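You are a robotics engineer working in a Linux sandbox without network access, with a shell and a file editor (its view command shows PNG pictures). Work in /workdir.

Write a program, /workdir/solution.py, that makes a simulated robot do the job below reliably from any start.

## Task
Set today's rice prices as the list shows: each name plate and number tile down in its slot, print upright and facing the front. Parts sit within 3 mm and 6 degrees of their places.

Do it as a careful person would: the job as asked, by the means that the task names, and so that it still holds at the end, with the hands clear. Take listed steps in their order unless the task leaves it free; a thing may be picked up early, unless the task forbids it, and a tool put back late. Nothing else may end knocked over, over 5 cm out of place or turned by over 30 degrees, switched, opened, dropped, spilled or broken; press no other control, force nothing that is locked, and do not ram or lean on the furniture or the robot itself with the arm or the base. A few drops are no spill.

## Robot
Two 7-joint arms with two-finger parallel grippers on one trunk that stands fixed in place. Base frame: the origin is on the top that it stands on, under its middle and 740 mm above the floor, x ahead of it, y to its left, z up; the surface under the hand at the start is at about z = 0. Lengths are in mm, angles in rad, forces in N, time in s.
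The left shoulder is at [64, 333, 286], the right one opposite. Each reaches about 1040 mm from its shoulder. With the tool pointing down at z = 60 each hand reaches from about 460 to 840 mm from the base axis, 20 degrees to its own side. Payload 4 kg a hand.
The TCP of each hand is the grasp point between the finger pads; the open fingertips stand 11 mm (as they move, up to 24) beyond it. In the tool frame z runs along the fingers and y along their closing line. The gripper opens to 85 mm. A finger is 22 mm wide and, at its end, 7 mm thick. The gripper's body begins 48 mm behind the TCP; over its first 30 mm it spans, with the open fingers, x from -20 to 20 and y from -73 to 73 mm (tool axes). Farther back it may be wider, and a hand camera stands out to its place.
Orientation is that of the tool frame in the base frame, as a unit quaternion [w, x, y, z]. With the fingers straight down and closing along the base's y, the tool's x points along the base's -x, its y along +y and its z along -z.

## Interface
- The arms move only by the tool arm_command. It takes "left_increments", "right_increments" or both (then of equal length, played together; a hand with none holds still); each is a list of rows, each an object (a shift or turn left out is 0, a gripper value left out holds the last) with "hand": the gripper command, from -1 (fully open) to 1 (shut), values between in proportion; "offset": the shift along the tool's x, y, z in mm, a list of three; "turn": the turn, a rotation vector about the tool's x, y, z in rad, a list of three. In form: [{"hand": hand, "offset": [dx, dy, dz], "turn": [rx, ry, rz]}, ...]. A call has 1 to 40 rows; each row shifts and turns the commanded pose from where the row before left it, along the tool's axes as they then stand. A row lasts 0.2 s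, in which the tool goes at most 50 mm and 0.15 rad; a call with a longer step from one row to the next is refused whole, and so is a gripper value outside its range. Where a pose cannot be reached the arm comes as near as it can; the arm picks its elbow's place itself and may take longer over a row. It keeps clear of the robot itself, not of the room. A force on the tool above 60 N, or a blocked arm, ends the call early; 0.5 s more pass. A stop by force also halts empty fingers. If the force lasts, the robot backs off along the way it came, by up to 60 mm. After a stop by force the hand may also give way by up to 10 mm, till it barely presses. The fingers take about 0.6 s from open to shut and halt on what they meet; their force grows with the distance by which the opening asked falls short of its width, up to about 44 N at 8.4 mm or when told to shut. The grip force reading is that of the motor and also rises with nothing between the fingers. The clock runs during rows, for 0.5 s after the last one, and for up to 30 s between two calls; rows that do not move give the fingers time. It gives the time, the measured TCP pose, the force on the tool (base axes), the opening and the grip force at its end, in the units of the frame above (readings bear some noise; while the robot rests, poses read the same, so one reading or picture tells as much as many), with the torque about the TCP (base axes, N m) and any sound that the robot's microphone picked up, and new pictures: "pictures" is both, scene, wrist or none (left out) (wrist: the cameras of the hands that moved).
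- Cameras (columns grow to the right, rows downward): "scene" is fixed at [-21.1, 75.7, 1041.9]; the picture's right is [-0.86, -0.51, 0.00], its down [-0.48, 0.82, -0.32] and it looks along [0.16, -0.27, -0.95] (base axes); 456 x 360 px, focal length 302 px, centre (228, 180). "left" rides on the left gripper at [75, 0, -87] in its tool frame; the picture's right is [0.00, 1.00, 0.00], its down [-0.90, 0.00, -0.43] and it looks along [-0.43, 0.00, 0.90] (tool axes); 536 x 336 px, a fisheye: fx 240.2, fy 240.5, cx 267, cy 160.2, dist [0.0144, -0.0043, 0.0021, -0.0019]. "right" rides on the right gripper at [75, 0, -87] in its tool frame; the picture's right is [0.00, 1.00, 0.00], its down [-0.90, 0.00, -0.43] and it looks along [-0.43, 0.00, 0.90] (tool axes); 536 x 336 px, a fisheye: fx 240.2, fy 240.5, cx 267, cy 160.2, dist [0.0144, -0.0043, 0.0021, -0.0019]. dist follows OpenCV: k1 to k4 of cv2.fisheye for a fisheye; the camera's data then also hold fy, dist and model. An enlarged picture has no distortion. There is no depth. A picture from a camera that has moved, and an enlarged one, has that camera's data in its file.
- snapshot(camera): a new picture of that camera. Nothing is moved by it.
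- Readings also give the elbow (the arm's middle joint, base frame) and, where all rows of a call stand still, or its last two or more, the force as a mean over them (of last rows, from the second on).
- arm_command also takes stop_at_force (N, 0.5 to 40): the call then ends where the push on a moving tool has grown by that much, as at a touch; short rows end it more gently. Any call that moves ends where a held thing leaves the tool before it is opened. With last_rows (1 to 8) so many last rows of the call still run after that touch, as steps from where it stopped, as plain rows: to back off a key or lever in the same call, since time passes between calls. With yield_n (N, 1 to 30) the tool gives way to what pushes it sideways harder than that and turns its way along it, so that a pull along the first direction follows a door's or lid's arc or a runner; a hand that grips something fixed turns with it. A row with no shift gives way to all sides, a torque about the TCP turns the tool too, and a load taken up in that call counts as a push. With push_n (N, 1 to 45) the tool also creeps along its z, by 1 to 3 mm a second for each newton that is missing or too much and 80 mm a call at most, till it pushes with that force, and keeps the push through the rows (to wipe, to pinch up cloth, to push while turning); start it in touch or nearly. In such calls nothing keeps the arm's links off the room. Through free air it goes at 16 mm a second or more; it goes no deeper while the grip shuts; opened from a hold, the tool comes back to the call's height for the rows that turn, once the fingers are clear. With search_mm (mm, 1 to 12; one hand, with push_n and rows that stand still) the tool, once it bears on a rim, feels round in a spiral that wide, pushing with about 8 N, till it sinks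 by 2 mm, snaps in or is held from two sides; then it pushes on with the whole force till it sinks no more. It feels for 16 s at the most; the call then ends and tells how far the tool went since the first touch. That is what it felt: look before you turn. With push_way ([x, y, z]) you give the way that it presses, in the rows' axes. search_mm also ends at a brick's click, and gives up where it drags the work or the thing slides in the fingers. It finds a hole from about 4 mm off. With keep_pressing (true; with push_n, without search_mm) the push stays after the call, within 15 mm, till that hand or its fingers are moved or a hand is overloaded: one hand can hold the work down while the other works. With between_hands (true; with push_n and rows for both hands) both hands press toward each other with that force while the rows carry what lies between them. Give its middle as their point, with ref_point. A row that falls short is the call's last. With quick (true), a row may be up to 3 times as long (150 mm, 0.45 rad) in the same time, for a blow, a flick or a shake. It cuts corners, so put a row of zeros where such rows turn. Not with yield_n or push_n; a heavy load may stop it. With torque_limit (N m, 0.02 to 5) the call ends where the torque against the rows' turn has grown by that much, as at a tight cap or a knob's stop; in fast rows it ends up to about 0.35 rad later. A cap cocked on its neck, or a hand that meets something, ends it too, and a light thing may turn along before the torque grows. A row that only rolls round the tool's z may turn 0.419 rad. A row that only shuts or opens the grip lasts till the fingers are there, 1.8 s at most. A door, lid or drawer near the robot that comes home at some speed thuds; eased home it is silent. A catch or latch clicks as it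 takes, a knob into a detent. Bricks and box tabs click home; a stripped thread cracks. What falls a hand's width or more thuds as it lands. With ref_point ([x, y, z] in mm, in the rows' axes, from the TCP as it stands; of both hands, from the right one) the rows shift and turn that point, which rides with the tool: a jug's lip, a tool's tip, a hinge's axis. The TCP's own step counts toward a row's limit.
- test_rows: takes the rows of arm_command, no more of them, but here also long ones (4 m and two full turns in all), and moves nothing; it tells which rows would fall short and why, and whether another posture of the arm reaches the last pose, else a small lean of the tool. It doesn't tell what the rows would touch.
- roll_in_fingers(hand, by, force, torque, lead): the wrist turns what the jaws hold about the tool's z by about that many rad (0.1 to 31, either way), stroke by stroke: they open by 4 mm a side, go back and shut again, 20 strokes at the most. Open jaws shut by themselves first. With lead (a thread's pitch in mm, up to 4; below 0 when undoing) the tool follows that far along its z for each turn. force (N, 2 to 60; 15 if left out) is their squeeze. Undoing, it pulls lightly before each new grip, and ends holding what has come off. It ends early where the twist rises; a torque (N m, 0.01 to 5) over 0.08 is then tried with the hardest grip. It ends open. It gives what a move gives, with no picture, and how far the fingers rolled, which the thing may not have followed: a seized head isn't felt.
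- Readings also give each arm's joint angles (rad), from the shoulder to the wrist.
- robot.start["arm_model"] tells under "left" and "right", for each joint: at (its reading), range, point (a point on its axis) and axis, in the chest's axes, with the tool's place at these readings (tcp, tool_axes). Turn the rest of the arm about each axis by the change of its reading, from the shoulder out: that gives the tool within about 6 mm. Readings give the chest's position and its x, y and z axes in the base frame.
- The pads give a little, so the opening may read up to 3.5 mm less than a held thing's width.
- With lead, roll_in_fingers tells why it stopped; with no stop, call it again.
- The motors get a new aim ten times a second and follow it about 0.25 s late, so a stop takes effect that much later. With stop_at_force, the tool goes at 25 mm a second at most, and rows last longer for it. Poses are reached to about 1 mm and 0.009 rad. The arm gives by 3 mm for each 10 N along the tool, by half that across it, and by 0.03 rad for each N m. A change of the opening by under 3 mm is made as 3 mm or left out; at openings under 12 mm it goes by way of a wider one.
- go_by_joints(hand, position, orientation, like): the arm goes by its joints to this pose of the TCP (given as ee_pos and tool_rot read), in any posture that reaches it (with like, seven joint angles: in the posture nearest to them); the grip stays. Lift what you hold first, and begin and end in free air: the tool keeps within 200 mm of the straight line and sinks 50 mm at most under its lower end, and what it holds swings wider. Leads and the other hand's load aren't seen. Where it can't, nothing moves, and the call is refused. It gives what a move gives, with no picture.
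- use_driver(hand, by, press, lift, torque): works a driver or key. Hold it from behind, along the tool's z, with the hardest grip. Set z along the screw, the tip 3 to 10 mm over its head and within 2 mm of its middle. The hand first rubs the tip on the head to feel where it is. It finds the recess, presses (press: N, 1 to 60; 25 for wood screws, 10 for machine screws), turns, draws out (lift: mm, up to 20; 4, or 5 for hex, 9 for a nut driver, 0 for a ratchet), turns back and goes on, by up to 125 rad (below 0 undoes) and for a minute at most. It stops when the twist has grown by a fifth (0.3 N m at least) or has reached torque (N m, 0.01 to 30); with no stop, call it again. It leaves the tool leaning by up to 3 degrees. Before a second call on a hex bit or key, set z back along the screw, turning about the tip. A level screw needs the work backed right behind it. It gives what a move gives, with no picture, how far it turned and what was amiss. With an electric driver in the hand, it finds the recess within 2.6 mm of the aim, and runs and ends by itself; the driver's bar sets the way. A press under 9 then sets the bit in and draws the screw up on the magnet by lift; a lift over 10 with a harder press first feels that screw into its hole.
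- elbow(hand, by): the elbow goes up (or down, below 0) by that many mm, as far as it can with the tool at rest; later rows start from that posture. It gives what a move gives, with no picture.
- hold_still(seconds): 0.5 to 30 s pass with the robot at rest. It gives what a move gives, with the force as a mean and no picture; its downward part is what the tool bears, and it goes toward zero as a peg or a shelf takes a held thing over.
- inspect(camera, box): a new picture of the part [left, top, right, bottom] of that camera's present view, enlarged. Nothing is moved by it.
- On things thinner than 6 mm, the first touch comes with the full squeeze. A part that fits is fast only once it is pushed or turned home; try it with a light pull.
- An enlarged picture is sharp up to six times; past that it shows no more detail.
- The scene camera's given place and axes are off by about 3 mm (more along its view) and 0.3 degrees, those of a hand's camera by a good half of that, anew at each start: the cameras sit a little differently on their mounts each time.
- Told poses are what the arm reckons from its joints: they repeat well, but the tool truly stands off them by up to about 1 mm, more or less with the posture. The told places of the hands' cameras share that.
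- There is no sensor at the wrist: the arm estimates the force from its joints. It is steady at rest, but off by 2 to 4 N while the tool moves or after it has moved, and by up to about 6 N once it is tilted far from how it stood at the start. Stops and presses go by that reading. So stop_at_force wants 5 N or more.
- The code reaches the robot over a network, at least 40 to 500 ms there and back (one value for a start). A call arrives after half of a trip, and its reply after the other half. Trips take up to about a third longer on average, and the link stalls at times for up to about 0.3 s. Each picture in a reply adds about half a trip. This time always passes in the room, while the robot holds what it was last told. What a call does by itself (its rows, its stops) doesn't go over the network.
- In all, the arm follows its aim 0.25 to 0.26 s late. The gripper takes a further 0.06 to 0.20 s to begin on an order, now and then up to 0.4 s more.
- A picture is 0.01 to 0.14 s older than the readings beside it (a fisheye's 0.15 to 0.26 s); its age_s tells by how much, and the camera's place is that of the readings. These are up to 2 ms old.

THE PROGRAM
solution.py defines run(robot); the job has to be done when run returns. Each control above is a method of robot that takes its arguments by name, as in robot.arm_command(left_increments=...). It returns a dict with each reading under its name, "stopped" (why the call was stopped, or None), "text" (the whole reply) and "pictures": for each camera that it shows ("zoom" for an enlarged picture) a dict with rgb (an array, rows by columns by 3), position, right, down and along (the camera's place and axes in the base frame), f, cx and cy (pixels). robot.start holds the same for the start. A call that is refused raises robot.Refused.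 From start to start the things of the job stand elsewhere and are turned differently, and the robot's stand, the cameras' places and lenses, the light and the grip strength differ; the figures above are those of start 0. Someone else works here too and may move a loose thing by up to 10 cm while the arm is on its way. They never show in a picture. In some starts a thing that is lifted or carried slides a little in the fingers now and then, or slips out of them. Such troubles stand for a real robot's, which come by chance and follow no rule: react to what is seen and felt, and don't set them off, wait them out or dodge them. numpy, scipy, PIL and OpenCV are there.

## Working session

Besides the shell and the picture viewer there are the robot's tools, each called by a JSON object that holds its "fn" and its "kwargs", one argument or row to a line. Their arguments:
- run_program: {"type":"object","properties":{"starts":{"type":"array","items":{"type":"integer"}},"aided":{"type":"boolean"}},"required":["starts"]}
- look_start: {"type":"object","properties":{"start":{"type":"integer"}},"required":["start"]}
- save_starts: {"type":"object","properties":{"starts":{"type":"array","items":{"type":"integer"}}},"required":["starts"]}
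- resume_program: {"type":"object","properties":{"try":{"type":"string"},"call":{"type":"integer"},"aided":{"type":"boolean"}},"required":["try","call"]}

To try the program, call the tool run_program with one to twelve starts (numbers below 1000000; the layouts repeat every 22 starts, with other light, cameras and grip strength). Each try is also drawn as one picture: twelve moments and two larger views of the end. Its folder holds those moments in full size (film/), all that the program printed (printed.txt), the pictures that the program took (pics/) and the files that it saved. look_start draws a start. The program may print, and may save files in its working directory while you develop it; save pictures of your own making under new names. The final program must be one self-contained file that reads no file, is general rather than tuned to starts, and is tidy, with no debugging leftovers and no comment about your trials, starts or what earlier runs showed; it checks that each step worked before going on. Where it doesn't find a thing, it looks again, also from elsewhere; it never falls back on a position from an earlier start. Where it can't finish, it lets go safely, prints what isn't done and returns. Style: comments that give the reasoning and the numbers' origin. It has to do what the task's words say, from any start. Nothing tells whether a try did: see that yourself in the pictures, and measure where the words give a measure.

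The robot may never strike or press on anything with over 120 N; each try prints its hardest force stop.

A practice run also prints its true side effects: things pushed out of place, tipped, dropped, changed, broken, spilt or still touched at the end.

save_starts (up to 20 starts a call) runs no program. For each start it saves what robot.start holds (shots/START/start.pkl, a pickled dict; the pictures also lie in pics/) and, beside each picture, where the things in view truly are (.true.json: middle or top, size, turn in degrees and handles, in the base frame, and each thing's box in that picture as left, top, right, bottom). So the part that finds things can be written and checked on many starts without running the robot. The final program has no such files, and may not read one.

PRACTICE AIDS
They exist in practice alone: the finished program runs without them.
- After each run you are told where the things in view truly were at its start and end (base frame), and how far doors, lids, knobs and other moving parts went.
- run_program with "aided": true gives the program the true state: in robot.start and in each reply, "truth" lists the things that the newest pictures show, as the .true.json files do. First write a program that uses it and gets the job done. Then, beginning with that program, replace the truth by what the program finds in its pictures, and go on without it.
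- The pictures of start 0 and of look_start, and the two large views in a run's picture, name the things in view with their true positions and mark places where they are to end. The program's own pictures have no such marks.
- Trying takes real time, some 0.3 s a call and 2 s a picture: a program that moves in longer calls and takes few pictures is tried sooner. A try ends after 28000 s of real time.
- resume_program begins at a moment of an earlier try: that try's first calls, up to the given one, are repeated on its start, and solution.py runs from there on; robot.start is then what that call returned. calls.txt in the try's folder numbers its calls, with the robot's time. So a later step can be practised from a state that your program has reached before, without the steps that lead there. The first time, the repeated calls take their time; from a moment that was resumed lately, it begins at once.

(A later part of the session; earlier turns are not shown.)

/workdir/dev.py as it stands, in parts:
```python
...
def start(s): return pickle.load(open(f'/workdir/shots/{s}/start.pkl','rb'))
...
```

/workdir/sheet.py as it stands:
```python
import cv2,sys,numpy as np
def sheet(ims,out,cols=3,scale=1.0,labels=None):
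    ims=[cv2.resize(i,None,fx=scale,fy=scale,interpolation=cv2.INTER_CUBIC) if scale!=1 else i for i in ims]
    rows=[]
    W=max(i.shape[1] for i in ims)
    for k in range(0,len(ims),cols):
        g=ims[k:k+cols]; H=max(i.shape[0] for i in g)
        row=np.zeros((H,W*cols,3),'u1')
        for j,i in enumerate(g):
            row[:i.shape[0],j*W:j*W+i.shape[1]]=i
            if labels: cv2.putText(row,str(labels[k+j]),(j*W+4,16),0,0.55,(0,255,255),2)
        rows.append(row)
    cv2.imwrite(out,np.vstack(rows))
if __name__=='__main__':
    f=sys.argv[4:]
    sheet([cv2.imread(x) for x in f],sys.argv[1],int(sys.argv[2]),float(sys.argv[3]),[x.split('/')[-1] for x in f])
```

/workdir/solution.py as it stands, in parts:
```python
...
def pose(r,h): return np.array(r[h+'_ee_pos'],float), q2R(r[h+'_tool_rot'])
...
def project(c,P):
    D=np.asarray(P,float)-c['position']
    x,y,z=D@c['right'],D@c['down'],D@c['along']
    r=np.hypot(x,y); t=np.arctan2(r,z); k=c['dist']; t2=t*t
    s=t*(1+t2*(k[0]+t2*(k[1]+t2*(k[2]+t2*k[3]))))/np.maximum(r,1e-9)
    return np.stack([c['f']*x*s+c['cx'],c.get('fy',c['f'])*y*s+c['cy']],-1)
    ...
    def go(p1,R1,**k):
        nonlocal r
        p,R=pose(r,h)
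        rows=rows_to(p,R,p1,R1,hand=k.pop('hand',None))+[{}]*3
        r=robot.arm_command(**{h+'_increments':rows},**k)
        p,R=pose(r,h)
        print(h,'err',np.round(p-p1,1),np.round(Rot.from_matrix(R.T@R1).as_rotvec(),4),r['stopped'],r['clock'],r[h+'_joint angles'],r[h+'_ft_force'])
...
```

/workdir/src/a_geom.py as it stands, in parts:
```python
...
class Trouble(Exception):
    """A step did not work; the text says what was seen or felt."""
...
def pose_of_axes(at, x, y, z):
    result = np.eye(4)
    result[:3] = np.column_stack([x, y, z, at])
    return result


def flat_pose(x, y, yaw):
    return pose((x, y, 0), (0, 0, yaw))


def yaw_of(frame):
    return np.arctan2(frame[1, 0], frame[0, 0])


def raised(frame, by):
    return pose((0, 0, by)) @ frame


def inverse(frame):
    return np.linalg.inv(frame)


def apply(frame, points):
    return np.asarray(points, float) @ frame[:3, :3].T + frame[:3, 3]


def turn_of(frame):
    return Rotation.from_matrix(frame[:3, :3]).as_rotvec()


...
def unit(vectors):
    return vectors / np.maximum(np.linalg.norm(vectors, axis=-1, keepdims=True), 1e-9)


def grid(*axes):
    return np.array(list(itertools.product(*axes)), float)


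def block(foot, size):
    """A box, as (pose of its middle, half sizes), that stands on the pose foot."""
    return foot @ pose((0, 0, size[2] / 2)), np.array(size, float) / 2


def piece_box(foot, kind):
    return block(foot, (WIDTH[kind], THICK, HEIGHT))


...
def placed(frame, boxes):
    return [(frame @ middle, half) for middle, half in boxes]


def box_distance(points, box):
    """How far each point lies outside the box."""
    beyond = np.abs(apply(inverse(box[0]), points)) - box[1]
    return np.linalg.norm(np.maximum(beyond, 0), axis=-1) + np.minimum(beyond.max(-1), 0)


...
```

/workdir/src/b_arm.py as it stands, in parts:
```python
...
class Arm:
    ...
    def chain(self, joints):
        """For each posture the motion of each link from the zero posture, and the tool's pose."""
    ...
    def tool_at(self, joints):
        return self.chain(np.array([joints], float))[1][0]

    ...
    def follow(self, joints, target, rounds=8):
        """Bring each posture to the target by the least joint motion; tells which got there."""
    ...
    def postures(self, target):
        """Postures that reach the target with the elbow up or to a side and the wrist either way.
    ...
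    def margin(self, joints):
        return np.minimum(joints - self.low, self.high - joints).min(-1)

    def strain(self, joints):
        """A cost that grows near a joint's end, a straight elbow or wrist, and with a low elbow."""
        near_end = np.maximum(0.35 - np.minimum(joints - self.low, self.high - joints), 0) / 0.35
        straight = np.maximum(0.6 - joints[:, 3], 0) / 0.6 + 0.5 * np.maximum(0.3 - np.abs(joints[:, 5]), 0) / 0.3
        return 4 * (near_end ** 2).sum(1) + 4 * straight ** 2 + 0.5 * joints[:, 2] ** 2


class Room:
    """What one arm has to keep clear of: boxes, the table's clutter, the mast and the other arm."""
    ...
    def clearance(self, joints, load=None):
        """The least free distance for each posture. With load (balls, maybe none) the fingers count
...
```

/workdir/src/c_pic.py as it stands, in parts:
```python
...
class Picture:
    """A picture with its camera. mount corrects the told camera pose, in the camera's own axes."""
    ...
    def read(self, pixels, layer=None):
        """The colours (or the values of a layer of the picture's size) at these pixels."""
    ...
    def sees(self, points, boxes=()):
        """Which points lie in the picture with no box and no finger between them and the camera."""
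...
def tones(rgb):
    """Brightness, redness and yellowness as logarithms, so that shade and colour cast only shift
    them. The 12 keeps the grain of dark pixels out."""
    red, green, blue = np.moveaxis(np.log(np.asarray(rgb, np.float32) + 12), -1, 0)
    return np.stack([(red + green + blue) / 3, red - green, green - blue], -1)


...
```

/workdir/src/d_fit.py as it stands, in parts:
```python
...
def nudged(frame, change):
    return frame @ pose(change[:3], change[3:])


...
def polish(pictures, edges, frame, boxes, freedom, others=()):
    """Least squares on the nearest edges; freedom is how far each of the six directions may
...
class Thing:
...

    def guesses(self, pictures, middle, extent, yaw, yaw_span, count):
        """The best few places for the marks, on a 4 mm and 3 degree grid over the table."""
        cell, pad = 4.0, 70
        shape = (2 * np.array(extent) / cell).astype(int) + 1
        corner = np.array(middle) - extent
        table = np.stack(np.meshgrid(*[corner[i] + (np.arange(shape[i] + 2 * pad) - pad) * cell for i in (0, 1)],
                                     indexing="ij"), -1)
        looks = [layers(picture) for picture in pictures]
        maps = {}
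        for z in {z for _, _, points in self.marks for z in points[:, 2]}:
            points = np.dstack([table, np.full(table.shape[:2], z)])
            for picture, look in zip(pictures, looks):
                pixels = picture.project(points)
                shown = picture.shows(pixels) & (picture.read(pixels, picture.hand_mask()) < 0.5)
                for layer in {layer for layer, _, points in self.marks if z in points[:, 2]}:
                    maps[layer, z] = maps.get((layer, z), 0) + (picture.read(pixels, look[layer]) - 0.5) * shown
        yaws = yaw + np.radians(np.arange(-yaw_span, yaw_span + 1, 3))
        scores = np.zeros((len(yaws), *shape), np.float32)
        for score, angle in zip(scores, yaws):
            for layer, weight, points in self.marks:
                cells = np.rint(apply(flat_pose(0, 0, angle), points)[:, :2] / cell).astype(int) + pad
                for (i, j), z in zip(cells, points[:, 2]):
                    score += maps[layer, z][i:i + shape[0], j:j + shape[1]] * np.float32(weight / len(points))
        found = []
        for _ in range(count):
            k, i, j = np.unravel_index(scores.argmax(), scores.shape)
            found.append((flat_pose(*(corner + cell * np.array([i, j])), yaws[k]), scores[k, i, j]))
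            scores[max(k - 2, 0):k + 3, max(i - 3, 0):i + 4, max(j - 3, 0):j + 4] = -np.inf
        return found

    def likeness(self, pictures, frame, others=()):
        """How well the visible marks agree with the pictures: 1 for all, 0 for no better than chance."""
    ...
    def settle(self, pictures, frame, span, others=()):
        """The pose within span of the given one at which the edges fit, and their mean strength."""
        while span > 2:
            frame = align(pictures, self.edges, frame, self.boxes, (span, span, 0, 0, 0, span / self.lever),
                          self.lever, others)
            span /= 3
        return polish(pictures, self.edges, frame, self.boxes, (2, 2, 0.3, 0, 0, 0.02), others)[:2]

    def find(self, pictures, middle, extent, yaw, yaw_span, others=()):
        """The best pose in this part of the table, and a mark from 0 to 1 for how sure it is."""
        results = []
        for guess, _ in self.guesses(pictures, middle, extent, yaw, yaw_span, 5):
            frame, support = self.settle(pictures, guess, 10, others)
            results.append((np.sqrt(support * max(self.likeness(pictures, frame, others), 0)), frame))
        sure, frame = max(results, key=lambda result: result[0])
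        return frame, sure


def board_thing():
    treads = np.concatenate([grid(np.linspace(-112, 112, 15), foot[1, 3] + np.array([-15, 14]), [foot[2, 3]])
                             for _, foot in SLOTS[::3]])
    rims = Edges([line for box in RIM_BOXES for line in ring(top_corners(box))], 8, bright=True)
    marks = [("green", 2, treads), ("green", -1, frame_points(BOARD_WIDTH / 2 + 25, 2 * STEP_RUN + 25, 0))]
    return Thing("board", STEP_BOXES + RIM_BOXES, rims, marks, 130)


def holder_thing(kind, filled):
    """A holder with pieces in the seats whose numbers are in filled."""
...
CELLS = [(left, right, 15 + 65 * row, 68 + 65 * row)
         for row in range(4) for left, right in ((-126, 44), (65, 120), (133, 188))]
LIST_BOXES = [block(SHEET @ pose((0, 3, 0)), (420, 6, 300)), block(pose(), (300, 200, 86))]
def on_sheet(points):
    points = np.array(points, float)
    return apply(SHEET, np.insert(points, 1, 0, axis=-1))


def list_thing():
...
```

```bash
cd /workdir; cat > src/e_robot.py <<'E'
# ---------------------------------------------------------------------------- moving and looking
def quaternion(frame):
    return np.roll(Rotation.from_matrix(frame[:3, :3]).as_quat(), 1).tolist()


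def other_hand(hand):
    return HANDS[1 - HANDS.index(hand)]


class Body:
    """The robot's moves and cameras, and its newest readings."""

    def __init__(self, robot):
        self.robot, self.reading = robot, dict(robot.start)
        self.arms = {hand: Arm(hand, robot.start) for hand in HANDS}
        self.lens = {hand: robot.start["pictures"][hand] for hand in HANDS}
        self.eye = {hand: inverse(self.tool(hand)) @ Picture(self.lens[hand]).told for hand in HANDS}
        self.mount = {hand: np.eye(4) for hand in HANDS}

    def call(self, control, **arguments):
        try:
            reply = getattr(self.robot, control)(**arguments)
        except self.robot.Refused as refusal:
            raise Trouble(f"{control} was refused: {refusal}") from refusal
        self.reading.update(reply)
        return reply

    def tool(self, hand):
        turn = Rotation.from_quat(np.roll(self.reading[f"{hand}_tool_rot"], -1))
        return pose(self.reading[f"{hand}_ee_pos"], turn.as_rotvec())

    def joints(self, hand):
        return np.array(self.reading[f"{hand}_joint angles"], float)

    def opening(self, hand):
        return self.reading[f"{hand}_gripper_width"]

    def rows(self, hand, rows, **options):
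        return self.call("arm_command", **{f"{hand}_increments": rows}, **options)

    def glide(self, hand, *targets, speed=150.0, rest=0, **options):
        """Go straight from pose to pose, then stand for rest rows. Returns why it stopped, or None."""
        rows, now = [], self.tool(hand)
        for target in targets:
            shift, turn = target[:3, 3] - now[:3, 3], turn_of(inverse(now) @ target)
            count = int(max(np.linalg.norm(shift) / (0.2 * speed), np.linalg.norm(turn) / 0.1)) + 1
            for k in range(count):
                axes = (now @ pose(turn=turn * k / count))[:3, :3]
                rows.append({"offset": (shift @ axes / count).tolist(), "turn": (turn / count).tolist()})
            now = target
        rows += [{}] * rest
        for first in range(0, len(rows), 40):
            stopped = self.rows(hand, rows[first:first + 40], **options)["stopped"]
            if stopped:
                return stopped
        return None

    def reach(self, hand, *targets, within=3.0, speed=150.0):
        """Glide through free air, and make good what the arm misses the last pose by."""
        for attempt in range(3):
            stopped = self.glide(hand, *targets, speed=speed, rest=1)
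            if stopped:
                raise Trouble(f"the {hand} hand was stopped: {stopped}")
            targets = targets[-1:]
            distance, angle = gap(self.tool(hand), targets[0])
            if distance + 50 * angle < within:    # a piece's foot is about 50 from the TCP
                return
        if distance + 50 * angle > within + 1.5:
            raise Trouble(f"the {hand} hand stays {distance:.1f} mm and {angle:.3f} rad off its aim")

    def set_opening(self, hand, width):
        if abs(self.opening(hand) - width) > 3:
            self.rows(hand, [{"hand": 1 - width / 42.5}, {}])

    def swing(self, hand, joints):
        """One move by the joints. The control wants the tool near the straight line between its
        ends (200 aside, 50 below), so a move that bulges by half of that is made in halves."""
        arm, begin = self.arms[hand], self.joints(hand)
        track = arm.chain(np.linspace(begin, joints, 13))[1][:, :3, 3]
        bulge = np.linalg.norm(track - np.linspace(track[0], track[-1], 13), axis=1).max()
        if bulge > 100 or track[:, 2].min() < track[[0, -1], 2].min() - 25:
            self.swing(hand, (begin + joints) / 2)
            self.swing(hand, joints)
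            return
        target = arm.tool_at(joints)
        stopped = self.call("go_by_joints", hand=hand, position=target[:3, 3].tolist(),
                            orientation=quaternion(target), like=joints.tolist())["stopped"]
        if stopped:
            raise Trouble(f"the {hand} arm was stopped on its way: {stopped}")

    def picture(self, camera, data):
        if camera == "scene":
            return Picture(data)
        return Picture(data, self.mount[camera], self.tool(camera), self.opening(camera))

    def snapshot(self, camera):
        return self.picture(camera, self.call("snapshot", camera=camera)["pictures"][camera])

    def zoom(self, hand, points):
        """An enlarged picture of these points. It is a flat projection, which stretches badly
        beyond about 45 degrees (190 px) from the lens's axis, so the box stays within that."""
        whole = Picture(self.lens[hand])
        pixels = whole.project(points, self.tool(hand) @ self.eye[hand] @ self.mount[hand])
        low, high = np.maximum(whole.centre - 190, 0), np.minimum(whole.centre + 190, whole.size)
        middle = (np.clip(pixels.min(0), low, high) + np.clip(pixels.max(0), low, high)) / 2
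        half = np.maximum((np.clip(pixels.max(0), low, high) - middle) + 4, 45)
        box = np.r_[np.maximum(middle - half, 0), np.minimum(middle + half, whole.size)].astype(int).tolist()
        return self.picture(hand, self.call("inspect", camera=hand, box=box)["pictures"]["zoom"])


E
cat > src/f_job.py <<'E'
# ---------------------------------------------------------------------------- the job
NARROW = 22.0        # opening round a piece: 7 to spare on each side, and clear of the next row
LIFT = 80.0          # a piece lifted by this has its foot 24 above its neighbours' tops
GRIP_DEPTH = 14.0    # of the pads' middle under a piece's top; the fingertips stay 13 above the socket
PAD_MIDDLE = 5.0     # shut, the 37 long pads end 24 beyond the TCP


def grip_pose(side, tilt, along=0.0):
    """The tool in a piece's frame, pinching its faces. The camera is on the piece's right (side 1)
    or left (-1), and the hand leans in the piece's plane so that the camera goes up."""
    x = np.array([side * np.cos(tilt), 0, np.sin(tilt)])
    z = np.array([side * np.sin(tilt), 0, -np.cos(tilt)])
    return pose_of_axes(np.array([along, 0, HEIGHT - GRIP_DEPTH]) - PAD_MIDDLE * z, x, np.cross(z, x), z)


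def backed(tool):
    """The tool drawn back along its fingers till it is LIFT higher; its camera then sees the place."""
    return tool @ pose((0, 0, LIFT / tool[2, 2]))


def corners(boxes):
    return np.concatenate([apply(middle, grid(*[(-1, 1)] * 3) * half) for middle, half in boxes])


def direction(azimuth, dip):
    """The unit vector with this bearing that points this far below the level, in degrees."""
    azimuth, dip = np.radians([azimuth, dip])
    return np.array([np.cos(azimuth) * np.cos(dip), np.sin(azimuth) * np.cos(dip), -np.sin(dip)])


class Piece:
    """A plate or tile. Its socket is ("board", slot number) or (kind, seat number)."""

    def __init__(self, kind, socket):
        self.kind, self.socket, self.tone = kind, socket, None


class Job(Body):
    def __init__(self, robot):
        super().__init__(robot)
        self.frames = {}
        self.pieces = [Piece(kind, (kind, i)) for kind in HOLDERS for i in range(len(SEATS[kind]))]
        self.calibrated = set()
        self.parked = set()

    # ------------------------------------------------------------------------ what stands where
    def foot(self, socket):
        owner, number = socket
        return self.frames[owner] @ (SLOTS[number][1] if owner == "board" else SEATS[owner][number])

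    def filled(self, owner):
        return sorted(p.socket[1] for p in self.pieces if p.socket and p.socket[0] == owner)

    def thing(self, owner):
        if owner == "list":
            return list_thing()
        if owner != "board":
            return holder_thing(owner, self.filled(owner))
        board = board_thing()
        board.boxes = board.boxes + [piece_box(SLOTS[i][1], SLOTS[i][0]) for i in self.filled("board")]
        return board

    def boxes(self, but=None):
        return [box for owner, frame in self.frames.items() if owner != but
                for box in placed(frame, LIST_BOXES if owner == "list" else self.thing(owner).boxes)]

    def room(self, hand, other_joints=None):
        other = self.arms[other_hand(hand)]
        joints = self.joints(other.name) if other_joints is None else other_joints
        middles, radii = other.balls(joints[None], np.r_[HAND_BALLS, FINGER_BALLS])
        balls = np.r_[np.c_[middles[0], radii], other.column]
        if "list" not in self.frames:    # nothing on the table is taller than the list
            return Room(self.arms[hand], [block(pose((700, 0, 0)), (960, 3000, 345))], balls, 800)
        boxes = placed(self.frames["list"], LIST_BOXES)
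        if "board" in self.frames:
            boxes += placed(self.frames["board"], [block(pose(middle[:3, 3] * (1, 1, 0)), 2 * half + SOCKET * UP)
                                                   for middle, half in STEP_BOXES])
            boxes += [piece_box(self.foot(("board", i)), SLOTS[i][0]) for i in self.filled("board")]
        boxes += [block(self.frames[kind], (*HOLDERS[kind]["size"], HOLDER_TOP + HEIGHT))
                  for kind in HOLDERS if kind in self.frames]
        # The room's wall is somewhere behind the list, so its back bounds the work.
        return Room(self.arms[hand], boxes, balls, self.frames["list"][0, 3] + 100)

    # ------------------------------------------------------------------------ getting about
    def travel(self, hand, joints, load=np.zeros((0, 4))):
        self.parked.discard(hand)
        for node in self.room(hand).way(self.joints(hand), joints, load)[1:]:
            self.swing(hand, node)

    def best_posture(self, hand, choices, room=None):
        """Of (tool pose, cost) choices, the posture that is free, easy and near; with its cost."""
        arm, room = self.arms[hand], room or self.room(hand)
        best = (np.inf, None)
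        for tool, cost in sorted(choices, key=lambda choice: choice[1]):
            joints = arm.postures(tool) if cost < best[0] else []
            if len(joints):
                free = room.clearance(joints, np.zeros((0, 4)))
                costs = cost + arm.strain(joints) + 0.3 * np.abs(joints - self.joints(hand)).max(1)
                costs += np.where(free > 25, 30 / np.maximum(free, 25), np.inf)
                if costs.min() < best[0]:
                    best = (costs.min(), joints[costs.argmin()])
        return best

    def park_posture(self, hand):
        """High up and out to the arm's own side, where the other arm never has to go."""
        side = 1 if hand == "left" else -1
        at = self.arms[hand].shoulder + (200, side * 280, 130)
        choices = [(pose(at, (0, 0, roll)) @ pose(turn=(0, np.pi, 0)), 0) for roll in np.arange(8) * np.pi / 4]
        return self.best_posture(hand, choices, Room(self.arms[hand], [], MAST_BALLS, np.inf))[1]

    def make_way(self, hand):
        """Park the other arm."""
        idle = other_hand(hand)
        if idle not in self.parked:
            self.travel(idle, self.park_posture(idle))
            self.parked.add(idle)

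    def planning_room(self, hand):
        idle = other_hand(hand)
        return self.room(hand, None if idle in self.parked else self.park_posture(idle))

    def look(self, points, distance, ways, hands=HANDS, rolls=range(0, 360, 45)):
        """An enlarged picture of the points, by the hand that most easily looks along one of the
        (direction, cost) ways. rolls are bearings of the picture's right, in degrees."""
        middle = (points.min(0) + points.max(0)) / 2
        options = []
        for hand in hands:
            choices = []
            for way, cost in ways:
                for roll in rolls:
                    right = direction(roll, 0)
                    right = unit(right - (right @ way) * way)
                    # The fingers fill the picture's lower part, so the aim is 12 degrees above its middle.
                    camera = pose_of_axes(middle - distance * way, right, np.cross(way, right), way) \
                        @ pose(turn=(-np.radians(12), 0, 0))
                    choices.append((camera @ inverse(self.eye[hand]), cost))
            cost, joints = self.best_posture(hand, choices, self.planning_room(hand))
            options.append((cost + (hand in self.parked), hand, joints))
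        _, hand, joints = min(options, key=lambda option: option[0])
        if joints is None:
            raise Trouble("no hand gets to a place to look from")
        self.make_way(hand)
        self.travel(hand, joints)
        self.call("hold_still", seconds=0.5)
        return hand, self.zoom(hand, points)

    # ------------------------------------------------------------------------ the survey
    def overview(self):
        for hand in HANDS:    # up and back is away from the list, which leans the other way
            tool = self.tool(hand)
            tool[0, 3], tool[2, 3] = min(tool[0, 3], 310), 410
            self.glide(hand, tool, speed=200, rest=2)
        pictures = [self.snapshot(camera) for camera in ("scene",) + HANDS]
        for owner, middle, extent, yaw_span in (("list", 580, 180, 30), ("board", 320, 220, 36),
                                                ("tile", 320, 260, 54), ("plate", 320, 260, 54)):
            frame, sure = self.thing(owner).find(pictures, (middle, 0), (extent, 800), -np.pi / 2, yaw_span,
                                                 self.boxes(but=owner))
            self.note(f"overview {owner} {sure:.2f}", owner, frame)
            self.frames[owner] = frame

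    def calibrate(self, hand):
        """The camera sits up to 3 mm off its told place, more than the slots' lead-in. Views of the
        board with the hand turned three ways tell the camera's place from the board's."""
        board = self.thing("board")
        ways = [(direction(0, 90), 0)] + [(direction(bearing, dip), (90 - dip) / 25)
                                          for bearing in range(0, 360, 45) for dip in (70, 55)]
        sightings = []
        for rolls in ((-20, 0, 20), (65, 90, 115), (160, 180, 200)):
            try:
                _, picture = self.look(corners(placed(self.frames["board"], RIM_BOXES)), 270, ways, [hand], rolls)
            except Trouble as trouble:
                self.note(str(trouble))
                continue
            frame, _ = board.settle([picture], self.frames["board"], 12)
            frame, support, seen = polish([picture], board.edges, frame, board.boxes, (3, 3, 3, .01, .01, .01))
            self.note(f"calib {hand} support {support:.2f}", "board", frame)
            if support > 0.4:
                sightings += seen
        if len(sightings) < 2:
            raise Trouble(f"the {hand} camera does not make out the board")
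        # Expected sizes: the board stands level on the table; the mount's errors are as the manual says.
        scale = np.array([10, 10, 0.5, 0.0005, 0.0005, 0.05, 1.8, 1.8, 1.8, 0.003, 0.003, 0.003])

        def misfit(change):
            frame, mount = nudged(self.frames["board"], (change * scale)[:6]), nudged(np.eye(4), (change * scale)[6:])
            # The edges of one view share that view's pose error, so they count as a few.
            return np.concatenate([0.3 * seen.misfit(frame, seen.picture.told @ mount) for seen in sightings] + [change])

        def plain(change):
            frame, mount = nudged(self.frames["board"], (change * scale)[:6]), nudged(np.eye(4), (change * scale)[6:])
            return np.concatenate([0.3 * seen.weight * (seen.shift(frame, seen.picture.told @ mount) - seen.found)
                                   for seen in sightings] + [change])

        change = least_squares(misfit, least_squares(plain, np.zeros(12)).x).x * scale
        self.frames["board"], self.mount[hand] = nudged(self.frames["board"], change[:6]), nudged(np.eye(4), change[6:])
        self.note(f"mount {hand} {np.round(change[6:9], 2)} {np.round(change[9:], 4)}", "board", self.frames["board"])
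        self.calibrated.add(hand)

    def front_ways(self, owner, dips):
        """Ways to look at a thing: best squarely at its front, at the first dip."""
        facing = np.degrees(yaw_of(self.frames[owner])) + 90
        return [(direction(facing + aside, dip), abs(aside) / 25 + abs(dip - dips[0]) / 20)
                for aside in (0, -25, 25, -50, 50, -75, 75) for dip in dips]

    def read_list(self):
        sheet = self.thing("list")
        points = apply(self.frames["list"], on_sheet(grid((-150, 215), (-5, 280))))
        _, picture = self.look(points, 430, self.front_ways("list", (40, 30, 55)), rolls=(-90, 90))
        frame, support = sheet.settle([picture], self.frames["list"], 12)
        frame, support, _ = polish([picture], sheet.edges, frame, sheet.boxes, (3, 3, 3, .02, .01, .02))
        self.note(f"list support {support:.2f}", "list", frame)
        self.cells = []
        for left, right, bottom, top in CELLS:
            points = apply(frame, on_sheet(grid(np.linspace(left + 4, right - 4, 40), np.linspace(bottom + 4, top - 4, 20))))
            self.cells.append(np.median(tones(picture.read(picture.project(points))), axis=0))
        self.note(f"cells {np.round(self.cells, 2).tolist()}")

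    def read_holder(self, kind):
        holder = self.thing(kind)
        _, picture = self.look(corners(placed(self.frames[kind], holder.boxes)), 290,
                               self.front_ways(kind, (55, 70, 85)))
        self.frames[kind], support = holder.settle([picture], self.frames[kind], 12, self.boxes(but=kind))
        self.note(f"holder {kind} support {support:.2f} like {holder.likeness([picture], self.frames[kind]):.2f}", kind, self.frames[kind])
        for piece in self.pieces:
            if piece.kind == kind:
                across = np.linspace(-1, 1, 15) * (WIDTH[kind] / 2 - 3)
                skin = np.r_[grid(across, (-THICK / 2, THICK / 2), np.linspace(16, HEIGHT - 3, 10)),
                             grid(across, (-1, 0, 1), [HEIGHT])]
                points = apply(self.foot(piece.socket), skin)
                points = points[picture.sees(points, self.boxes())]
                piece.tone = np.median(tones(picture.read(picture.project(points))), axis=0)
                self.note(f"  tone {piece.socket} {len(points)} {np.round(piece.tone, 2)}")

    def match(self):
        costs = np.array([[np.linalg.norm((piece.tone - cell) * (0.4, 1, 1)) + 100 * (piece.kind != kind)
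                           for piece in self.pieces] for cell, (kind, _) in zip(self.cells, SLOTS)])
        slots, chosen = linear_sum_assignment(costs)
        self.wanted = [self.pieces[i] for i in chosen]
        self.note(f"match {[p.socket[1] for p in self.wanted]} {np.round(costs[slots, chosen], 2)} next {np.round(np.sort(costs, 1)[:, 1], 2)}")

    # ------------------------------------------------------------------------ planning a transfer
    def working_postures(self, hand, tool, room):
        """Postures at a socket that also serve for the way up and the way back; with their costs,
        and the postures that they lead to at the backed pose."""
        arm = self.arms[hand]
        down = arm.postures(tool)
        if not len(down):
            return down, np.zeros(0)
        costs, free = arm.strain(down), room.clearance(down)
        good = free > 4
        for target in (raised(tool, LIFT), backed(tool)):
            joints, there = arm.follow(down, target)
            good &= there & (arm.margin(joints) > 0.03) & (np.abs(joints - down).max(1) < 0.9)
            good &= room.clearance(joints) > 15
            costs = np.maximum(costs, arm.strain(joints))
        return joints[good], costs[good]

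    def plan(self, kind, source, goal):
        """The cheapest (cost, hand, grip, posture at the source, posture at the goal)."""
        best = (np.inf, None, None, None, None)
        for hand in HANDS:
            room = self.planning_room(hand)
            for tilt in sorted(range(-10, 51, 5), key=abs):
                cost = (tilt / 30) ** 2 + 0.6 * (hand in self.parked) + (tilt < 0) * 0.2
                for side in (1, -1):
                    if cost > best[0]:
                        continue
                    grip = grip_pose(side, np.radians(tilt))
                    takes, take_costs = self.working_postures(hand, source @ grip, room)
                    puts, put_costs = self.working_postures(hand, goal @ grip, room) if len(takes) else (takes, [])
                    if len(puts):
                        costs = cost + take_costs[:, None] + put_costs + 0.7 * np.abs(takes[:, None] - puts).max(2)
                        i, j = np.unravel_index(costs.argmin(), costs.shape)
                        if costs[i, j] < best[0]:
                            best = (costs[i, j], hand, grip, takes[i], puts[j])
        return best

    # ------------------------------------------------------------------------ one transfer
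    def measure(self, hand, socket):
        """The socket's pose as this hand's camera sees it from close by."""
        owner = socket[0]
        thing = self.thing(owner)
        picture = self.zoom(hand, apply(self.foot(socket), grid((-90, 90), (-75, 75), (10, 56))))
        frame, _ = thing.settle([picture], self.frames[owner], 5, self.boxes(but=owner))
        frame, support, _ = polish([picture], thing.edges, frame, thing.boxes, (2, 2, 1, .002, .002, .01),
                                   self.boxes(but=owner))
        self.note(f"measure {socket} support {support:.2f} like {thing.likeness([picture], frame):.2f} moved {gap(frame, self.frames[owner])[0]:.1f}", owner, frame)
        self.frames[owner] = frame
        return self.foot(socket)

    def transfer(self, piece, goal):
        cost, hand, grip, take, put = self.plan(piece.kind, self.foot(piece.socket), self.foot(goal))
        if hand is None:
            raise Trouble("no plan")
        self.note(f"--- {piece.socket} -> {goal} {hand} cost {cost:.1f} tilt {np.degrees(np.arcsin(grip[2, 0])):.0f} side {np.sign(grip[0, 0])}")
        self.make_way(hand)
        self.set_opening(hand, NARROW)
        self.travel(hand, take)
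        self.note(f"posture off {np.round(self.joints(hand) - take, 2)}")
        self.call("hold_still", seconds=0.5)
        foot = self.measure(hand, piece.socket)
        self.reach(hand, foot @ grip, within=0.8, speed=100)
        self.rows(hand, [{"hand": 1}, {}])
        self.held(hand, "gripped", piece, grip)
        piece.socket = None
        self.reach(hand, raised(foot @ grip, LIFT), speed=100)
        outline = apply(inverse(grip), grid((-WIDTH[piece.kind] / 2, WIDTH[piece.kind] / 2), (-4, 4), (0, HEIGHT)))
        self.zoom(hand, apply(self.tool(hand), outline))
        self.held(hand, "lifted", piece, grip)
        across = np.linspace(-1, 1, 2 if piece.kind == "tile" else 5) * (WIDTH[piece.kind] / 2 - 10)
        load = np.c_[apply(inverse(grip), grid(across, [0], (10, 45))), np.full(2 * len(across), 14)]
        self.travel(hand, put, load)
        self.call("hold_still", seconds=0.5)
        foot = self.measure(hand, goal)
        self.zoom(hand, apply(self.tool(hand), outline))
        self.held(hand, "arrived", piece, grip)
        seated = foot @ grip
        self.reach(hand, raised(seated, LIFT), raised(seated, SOCKET + 5), within=0.8, speed=100)
        stopped = self.glide(hand, raised(seated, -2), speed=20, stop_at_force=10)
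        self.note(f"inserted: {stopped} off {np.round((inverse(foot) @ self.tool(hand) @ inverse(grip))[:3, 3], 1)} force {self.reading[hand + '_ft_force']}")
        self.set_opening(hand, NARROW)
        piece.socket = goal
        self.reach(hand, backed(seated))
        self.zoom(hand, apply(foot, grid((-70, 70), (-40, 40), (0, 56))))
        self.placed_note(piece, foot)

    def work(self):
        self.overview()
        for hand in HANDS:
            self.calibrate(hand)
        self.read_list()
        for kind in HOLDERS:
            self.read_holder(kind)
        self.match()
        for slot, piece in enumerate(self.wanted):
            self.transfer(piece, ("board", slot))


E
cat > src/z_dev.py <<'E'
import pickle, time, traceback
np.set_printoptions(suppress=True, precision=2, linewidth=200)
def _xy(F): return np.array([F[0,3],F[1,3],F[2,3],np.degrees(yaw_of(F))])
class DevJob(Job):
    def __init__(self, robot):
        self.log=[]; self.truth={}
        super().__init__(robot)
    def call(self, control, **a):
        try: r=super().call(control, **a)
        except Trouble as e: print('   REFUSED',e); raise
        txt=[l for l in r['text'].split('\n') if not l.startswith(('left_','right_','chest','clock','taken')) and 'joints allow' not in l and 'f, cx and cy' not in l]
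        if r['stopped'] or txt: print('   reply',control,r['stopped'],txt)
        return r
    def picture(self, camera, data):
        p=super().picture(camera,data)
        self.log.append(dict(camera=camera,data={k:(cv2.imencode('.png',v)[1] if k=='rgb' else v) for k,v in data.items()},tool=p.tool,opening=p.opening,mount=self.mount.get(camera),frames=dict(self.frames),
            sockets=[q.socket for q in self.pieces],truth=self.reading.get('truth'),extra=dict(getattr(self,'extra',{})),reading={k:v for k,v in self.reading.items() if k not in('pictures','truth','text','arm_model')}))
        return p
    def note(self, text, owner=None, frame=None):
        out=f"[{self.reading['clock']:.0f}s p{len(self.log)-1}] {text}"
        if frame is not None:
            out+=f' at {_xy(frame)}'
            name={'tile':'digit holder','plate':'plate holder','list':'rice price list'}.get(owner)
            for t in self.reading.get('truth') or []:
                if t['name']==name: out+=f" true {t['centre'][:2]} {t['yaw']}"
        print(out)
    def near(self,point):
        T=[t for t in self.reading.get('truth') or [] if 'rice plate' in t['name'] or 'tile' in t['name']]
        return min(T,key=lambda t:np.linalg.norm(np.array(t['centre'])-point)) if T else None
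    def held(self,hand,what,piece,grip):
        F=self.tool(hand)@inverse(grip); c=apply(F,[0,0,28]); t=self.near(c); out=''
        if t and what!='gripped': out=f"true-exp {apply(inverse(F),t['centre'])-[0,0,28]} tilt {t['tilt']} yaw {t['yaw']-np.degrees(yaw_of(F)):.1f} {t['name']}"
        self.note(f"{what} w {self.opening(hand)} g {self.reading[hand+'_grasp_force']} f {self.reading[hand+'_ft_force']} {out}")
    def placed_note(self,piece,foot):
        t=self.near(apply(foot,[0,0,28]))
        if t: self.note(f"PLACED {t['name']} off {apply(inverse(foot),t['centre'])-[0,0,28]} tilt {t['tilt']} yaw {t['yaw']-np.degrees(yaw_of(foot)):.1f}")

def run(robot):
    job=DevJob(robot); t0=time.process_time()
    try: job.work()
    except Exception: traceback.print_exc(file=__import__('sys').stdout)
    pickle.dump(job.log,open('log.pkl','wb')); print('cpu',round(time.process_time()-t0))
E
python3 - <<'E'
s=open('/workdir/src/d_fit.py').read()
s=s.replace('''        for guess, _ in self.guesses(pictures, middle, extent, yaw, yaw_span, 5):''','''        for guess in self.guesses(pictures, middle, extent, yaw, yaw_span, others):''')
s=s.replace('''yaw_span, count):
        """The best few places for the marks, on a 4 mm and 3 degree grid over the table."""''','''yaw_span, others):
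        """The best five places for the marks, on a 4 mm and 3 degree grid, that are clear of the others."""''')
s=s.replace('''        found = []
        for _ in range(count):
            k, i, j = np.unravel_index(scores.argmax(), scores.shape)
            found.append((flat_pose(*(corner + cell * np.array([i, j])), yaws[k]), scores[k, i, j]))
''','''        for box in others:    # no middle of a thing can be within 40 of another thing
            low = np.dstack([table, np.full(table.shape[:2], 10)])[pad:-pad, pad:-pad]
            scores[:, box_distance(low, box) < 40] = -np.inf
        found = []
        for _ in range(5):
            k, i, j = np.unravel_index(scores.argmax(), scores.shape)
            found.append(flat_pose(*(corner + cell * np.array([i, j])), yaws[k]))
''')
open('/workdir/src/d_fit.py','w').write(s)
E
cat > build.sh <<'E'
#!/bin/bash
cd /workdir; cat src/[a-y]_*.py src/z_dev.py > solution.py; python3 -m py_compile solution.py
E
chmod +x build.sh; ./build.sh
```

```text
(no output)
```

{"fn": "run_program", "kwargs": {
  "starts": [0],
  "aided": true
}}

```text
start 0: the program ran to its end; ended at 132 s after 65 calls; force stops 0; side effects: none; picture: runs/005_start0/film.png
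truly, at the start (base frame, mm): red rice plate middle [191.0, 189.0, 48.0], turned -80.0 degrees; white rice plate middle [135.0, 179.0, 48.0], turned -80.0 degrees; brown rice plate middle [212.0, 71.0, 48.0], turned -80.0 degrees; sticky rice plate middle [157.0, 61.0, 48.0], turned -80.0 degrees; number five tile middle [284.0, -346.0, 48.0], turned -101.0 degrees; number two tile middle [234.0, -337.0, 48.0], turned -101.0 degrees; number four tile middle [185.0, -327.0, 48.0], turned -101.0 degrees; number four tile middle [271.0, -415.0, 48.0], turned -101.0 degrees; number eight tile middle [221.0, -406.0, 48.0], turned -101.0 degrees; number seven tile middle [172.0, -396.0, 48.0], turned -101.0 degrees; number six tile middle [257.0, -484.0, 48.0], turned -101.0 degrees; number six tile middle [159.0, -465.0, 48.0], turned -101.0 degrees; rice price list middle [589.0, -213.0, 173.0], turned -84.0 degrees; number three tile middle [208.0, -474.0, 48.0], turned -101.0 degrees; digit holder middle [221.0, -406.0, 15.0], turned -101.0 degrees; salt carton middle [577.0, -697.0, 45.0], turned -86.0 degrees
truly, at the end (base frame, mm): red rice plate middle [191.0, 189.0, 48.0], turned -80.0 degrees; white rice plate middle [135.0, 179.0, 48.0], turned -80.0 degrees; brown rice plate middle [212.0, 71.0, 48.0], turned -80.0 degrees; sticky rice plate middle [235.0, -84.0, 50.0], turned -87.0 degrees; number five tile middle [284.0, -346.0, 48.0], turned -101.0 degrees; number two tile middle [234.0, -337.0, 48.0], turned -101.0 degrees; number four tile middle [185.0, -327.0, 48.0], turned -101.0 degrees; number four tile middle [271.0, -415.0, 48.0], turned -101.0 degrees; number eight tile middle [221.0, -406.0, 48.0], turned -101.0 degrees; number seven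 tile middle [172.0, -396.0, 48.0], turned -101.0 degrees; number six tile middle [257.0, -484.0, 48.0], turned -101.0 degrees; number six tile middle [159.0, -465.0, 48.0], turned -101.0 degrees; plate holder middle [174.0, 125.0, 15.0], turned -80.0 degrees; digit holder middle [221.0, -406.0, 15.0], turned -101.0 degrees; rice price list middle [589.0, -213.0, 173.0], turned -84.0 degrees; right clip middle [584.0, 114.0, 53.0], turned to -0.0 degrees (shut 0.0, open 100.0)
truly, parts that move: right clip turns from 0 (shut) to 100 (open) degrees: -0 at the start, -0 to -0 on the way, -0 at the end
499999940395355, -0.49000000953674316], [4.670000076293945, -0.6100000143051147, 0.6000000238418579], [4.820000171661377, 1.059999942779541, 0.1599999964237213], [4.429999828338623, 0.09000000357627869, 0.07999999821186066], [4.909999847412109, -0.7699999809265137, 0.07999999821186066]]
[91s p10] holder plate support 0.74 like 0.68 at [173.87 125.52  -0.78 -79.51] true [174.0, 125.0] -80.0
[91s p10]   tone ('plate', 0) 195 [5.04 0.12 0.2 ]
[91s p10]   tone ('plate', 1) 195 [5.01 0.2  0.41]
[91s p10]   tone ('plate', 2) 195 [4.08 1.11 0.28]
[91s p10]   tone ('plate', 3) 195 [4.52 0.46 0.49]
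[104s p11] holder tile support 0.64 like 0.77 at [ 222.5  -405.86   -0.91 -100.51] true [221.0, -406.0] -101.0
[104s p11]   tone ('tile', 0) 195 [4.24 0.13 0.62]
[104s p11]   tone ('tile', 1) 195 [ 4.21  0.41 -0.01]
[104s p11]   tone ('tile', 2) 195 [4.16 0.33 0.43]
[104s p11]   tone ('tile', 3) 195 [4.37 0.58 0.84]
[104s p11]   tone ('tile', 4) 195 [4.49 0.04 0.27]
[104s p11]   tone ('tile', 5) 195 [4.9  0.5  0.14]
[104s p11]   tone ('tile', 6) 195 [ 4.39  0.12 -0.2 ]
[104s p11]   tone ('tile', 7) 195 [ 4.14 -0.13  0.64]
[104s p11]   tone ('tile', 8) 195 [4.22 0.27 0.33]
[104s p11] match [1, 1, 3, 3, 2, 7, 0, 6, 0, 2, 8, 4] [0.27 0.7  0.34 0.19 0.4  0.53 0.26 0.57 0.76 0.32 0.32 0.85] next [0.27 0.7  0.76 0.21 0.29 0.77 0.44 0.86 0.73 0.7  0.28 0.9 ]
[104s p11] --- ('plate', 1) -> ('board', 0) right cost 0.4 tilt 5 side 1.0
[114s p11] posture off [ 0.    0.    0.01 -0.01 -0.01  0.01  0.  ]
[115s p12] measure ('plate', 1) support 0.57 like 0.38 moved 0.8 at [173.43 125.98  -1.32 -79.58] true [174.0, 125.0] -80.0
[118s p12] gripped w 6.8 g 42.7 f [0.5, 0.1, 2.7] 
[120s p13] lifted w 6.8 g 44.2 f [0.5, -0.6, -1.8] true-exp [ 0.7  -0.24  1.09] tilt 0 yaw -0.3 sticky rice plate
[123s p14] measure ('board', 0) support 0.76 like 0.83 moved 0.8 at [ 307.96 -136.33   -0.85  -86.88]
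[123s p15] arrived w 6.8 g 43.8 f [-1.6, -1.0, -0.1] true-exp [0.77 0.18 1.78] tilt 0 yaw -0.3 sticky rice plate
[129s p15] inserted: None off [ 0.2 -0.2 -2.5] force [0.6, -1.7, 1.4]
[132s p16] PLACED sticky rice plate off [ 0.28 -0.98 -1.12] tilt 0 yaw -0.1
Traceback (most recent call last):
  File "solution.py", line 1163, in run
    try: job.work()
         ~~~~~~~~^^
  File "solution.py", line 1121, in work
    self.transfer(piece, ("board", slot))
    ~~~~~~~~~~~~~^^^^^^^^^^^^^^^^^^^^^^^^
  File "solution.py", line 1079, in transfer
    raise Trouble("no plan")
<run_path>.Trouble: no plan
cpu 10
```

```bash
cd /workdir; wc -l solution.py src/*; head -22 runs/005_start0/printed.txt | cut -c1-220; awk '{printf "%s ",$0; if(NR%6==0) print ""}' runs/005_start0/calls.txt; cat >> dev.py <<'E'
def load_log(run):
    L=pickle.load(open(glob.glob(f'/workdir/runs/{run}*/log.pkl')[0],'rb'))
    for e in L:
        d=dict(e['data']); d['rgb']=cv2.imdecode(d['rgb'],1); e['data']=d
        e['pic']=Picture(d,e['mount'] if e['mount'] is not None else np.eye(4),e['tool'],e['opening'])
    return L
def show(run,idx,out='/workdir/view/a.png',cols=4,scale=0.75):
    L=load_log(run); sheet([L[i]['data']['rgb'][...,::-1] for i in idx],out,cols,scale,idx)
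E
python3 -c "
from dev import *
show('005',list(range(1,17)))"
```

```text
  1165 solution.py
   120 src/a_geom.py
   184 src/b_arm.py
   105 src/c_pic.py
   266 src/d_fit.py
   110 src/e_robot.py
   338 src/f_job.py
    42 src/z_dev.py
  2330 total
[3s p2] overview list 0.61 at [ 588.5  -213.9     0.29  -84.49] true [589.0, -213.0] -84.0
[3s p2] overview board 0.63 at [ 307.13 -139.5    -0.19  -87.03]
[3s p2] overview tile 0.69 at [ 221.85 -408.65   -0.53 -100.66] true [221.0, -406.0] -101.0
[3s p2] overview plate 0.67 at [172.88 122.39  -0.21 -79.61]
[28s p3] calib left support 0.89 at [ 308.31 -138.34    1.99  -86.99]
[34s p4] calib left support 0.90 at [ 308.16 -136.04    2.15  -87.03]
[46s p5] calib left support 0.89 at [ 305.71 -138.5     2.03  -86.99]
[46s p5] mount left [-1.12 -1.    1.76] [-0. -0. -0.] at [ 307.1  -137.57   -0.04  -87.  ]
[64s p6] calib right support 0.88 at [ 307.04 -137.18   -4.86  -86.86]
[68s p7] calib right support 0.88 at [ 307.72 -138.34   -4.76  -86.86]
[79s p8] calib right support 0.86 at [ 309.22 -136.26   -4.92  -86.88]
[79s p8] mount right [ 0.85  0.85 -4.41] [0. 0. 0.] at [ 307.97 -137.01   -0.39  -86.87]
[85s p9] list support 0.88 at [ 592.39 -210.51   -0.8   -83.77] true [589.0, -213.0] -84.0
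[85s p9] cells [[5.460000038146973, 0.029999999329447746, 0.30000001192092896], [4.739999771118164, 0.5400000214576721, -0.6700000166893005], [4.760000228881836, 0.6399999856948853, 1.1299999952316284], [4.78000020980835
[91s p10] holder plate support 0.74 like 0.68 at [173.87 125.52  -0.78 -79.51] true [174.0, 125.0] -80.0
[91s p10]   tone ('plate', 0) 195 [5.04 0.12 0.2 ]
[91s p10]   tone ('plate', 1) 195 [5.01 0.2  0.41]
[91s p10]   tone ('plate', 2) 195 [4.08 1.11 0.28]
[91s p10]   tone ('plate', 3) 195 [4.52 0.46 0.49]
[104s p11] holder tile support 0.64 like 0.77 at [ 222.5  -405.86   -0.91 -100.51] true [221.0, -406.0] -101.0
[104s p11]   tone ('tile', 0) 195 [4.24 0.13 0.62]
[104s p11]   tone ('tile', 1) 195 [ 4.21  0.41 -0.01]
1 1.4 s arm_command 2 3.2 s arm_command 3 3.3 s snapshot 4 3.5 s snapshot 5 3.7 s snapshot 6 13.8 s go_by_joints 
7 17.1 s go_by_joints 8 20.4 s go_by_joints 9 23.6 s go_by_joints 10 26.9 s go_by_joints 11 28.0 s hold_still 12 28.1 s inspect 
13 33.0 s go_by_joints 14 34.1 s hold_still 15 34.3 s inspect 16 37.3 s go_by_joints 17 40.0 s go_by_joints 18 42.7 s go_by_joints 
19 45.4 s go_by_joints 20 46.5 s hold_still 21 46.7 s inspect 22 50.3 s go_by_joints 23 53.3 s go_by_joints 24 62.3 s go_by_joints 
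25 63.5 s hold_still 26 63.6 s inspect 27 67.1 s go_by_joints 28 68.2 s hold_still 29 68.3 s inspect 30 73.3 s go_by_joints 
31 77.8 s go_by_joints 32 78.9 s hold_still 33 79.1 s inspect 34 83.7 s go_by_joints 35 84.8 s hold_still 36 84.9 s inspect 
37 87.9 s go_by_joints 38 90.2 s go_by_joints 39 91.4 s hold_still 40 91.5 s inspect 41 95.5 s go_by_joints 42 98.4 s go_by_joints 
43 103.4 s go_by_joints 44 104.5 s hold_still 45 104.6 s inspect 46 107.6 s arm_command 47 110.6 s go_by_joints 48 113.6 s go_by_joints 
49 114.7 s hold_still 50 114.8 s inspect 51 116.8 s arm_command 52 118.3 s arm_command 53 120.1 s arm_command 54 120.2 s inspect 
55 122.1 s go_by_joints 56 123.2 s hold_still 57 123.3 s inspect 58 123.6 s inspect 59 125.5 s arm_command 60 126.5 s arm_command 
61 127.5 s arm_command 62 129.1 s arm_command 63 130.4 s arm_command 64 131.8 s arm_command 65 131.9 s inspect 
```

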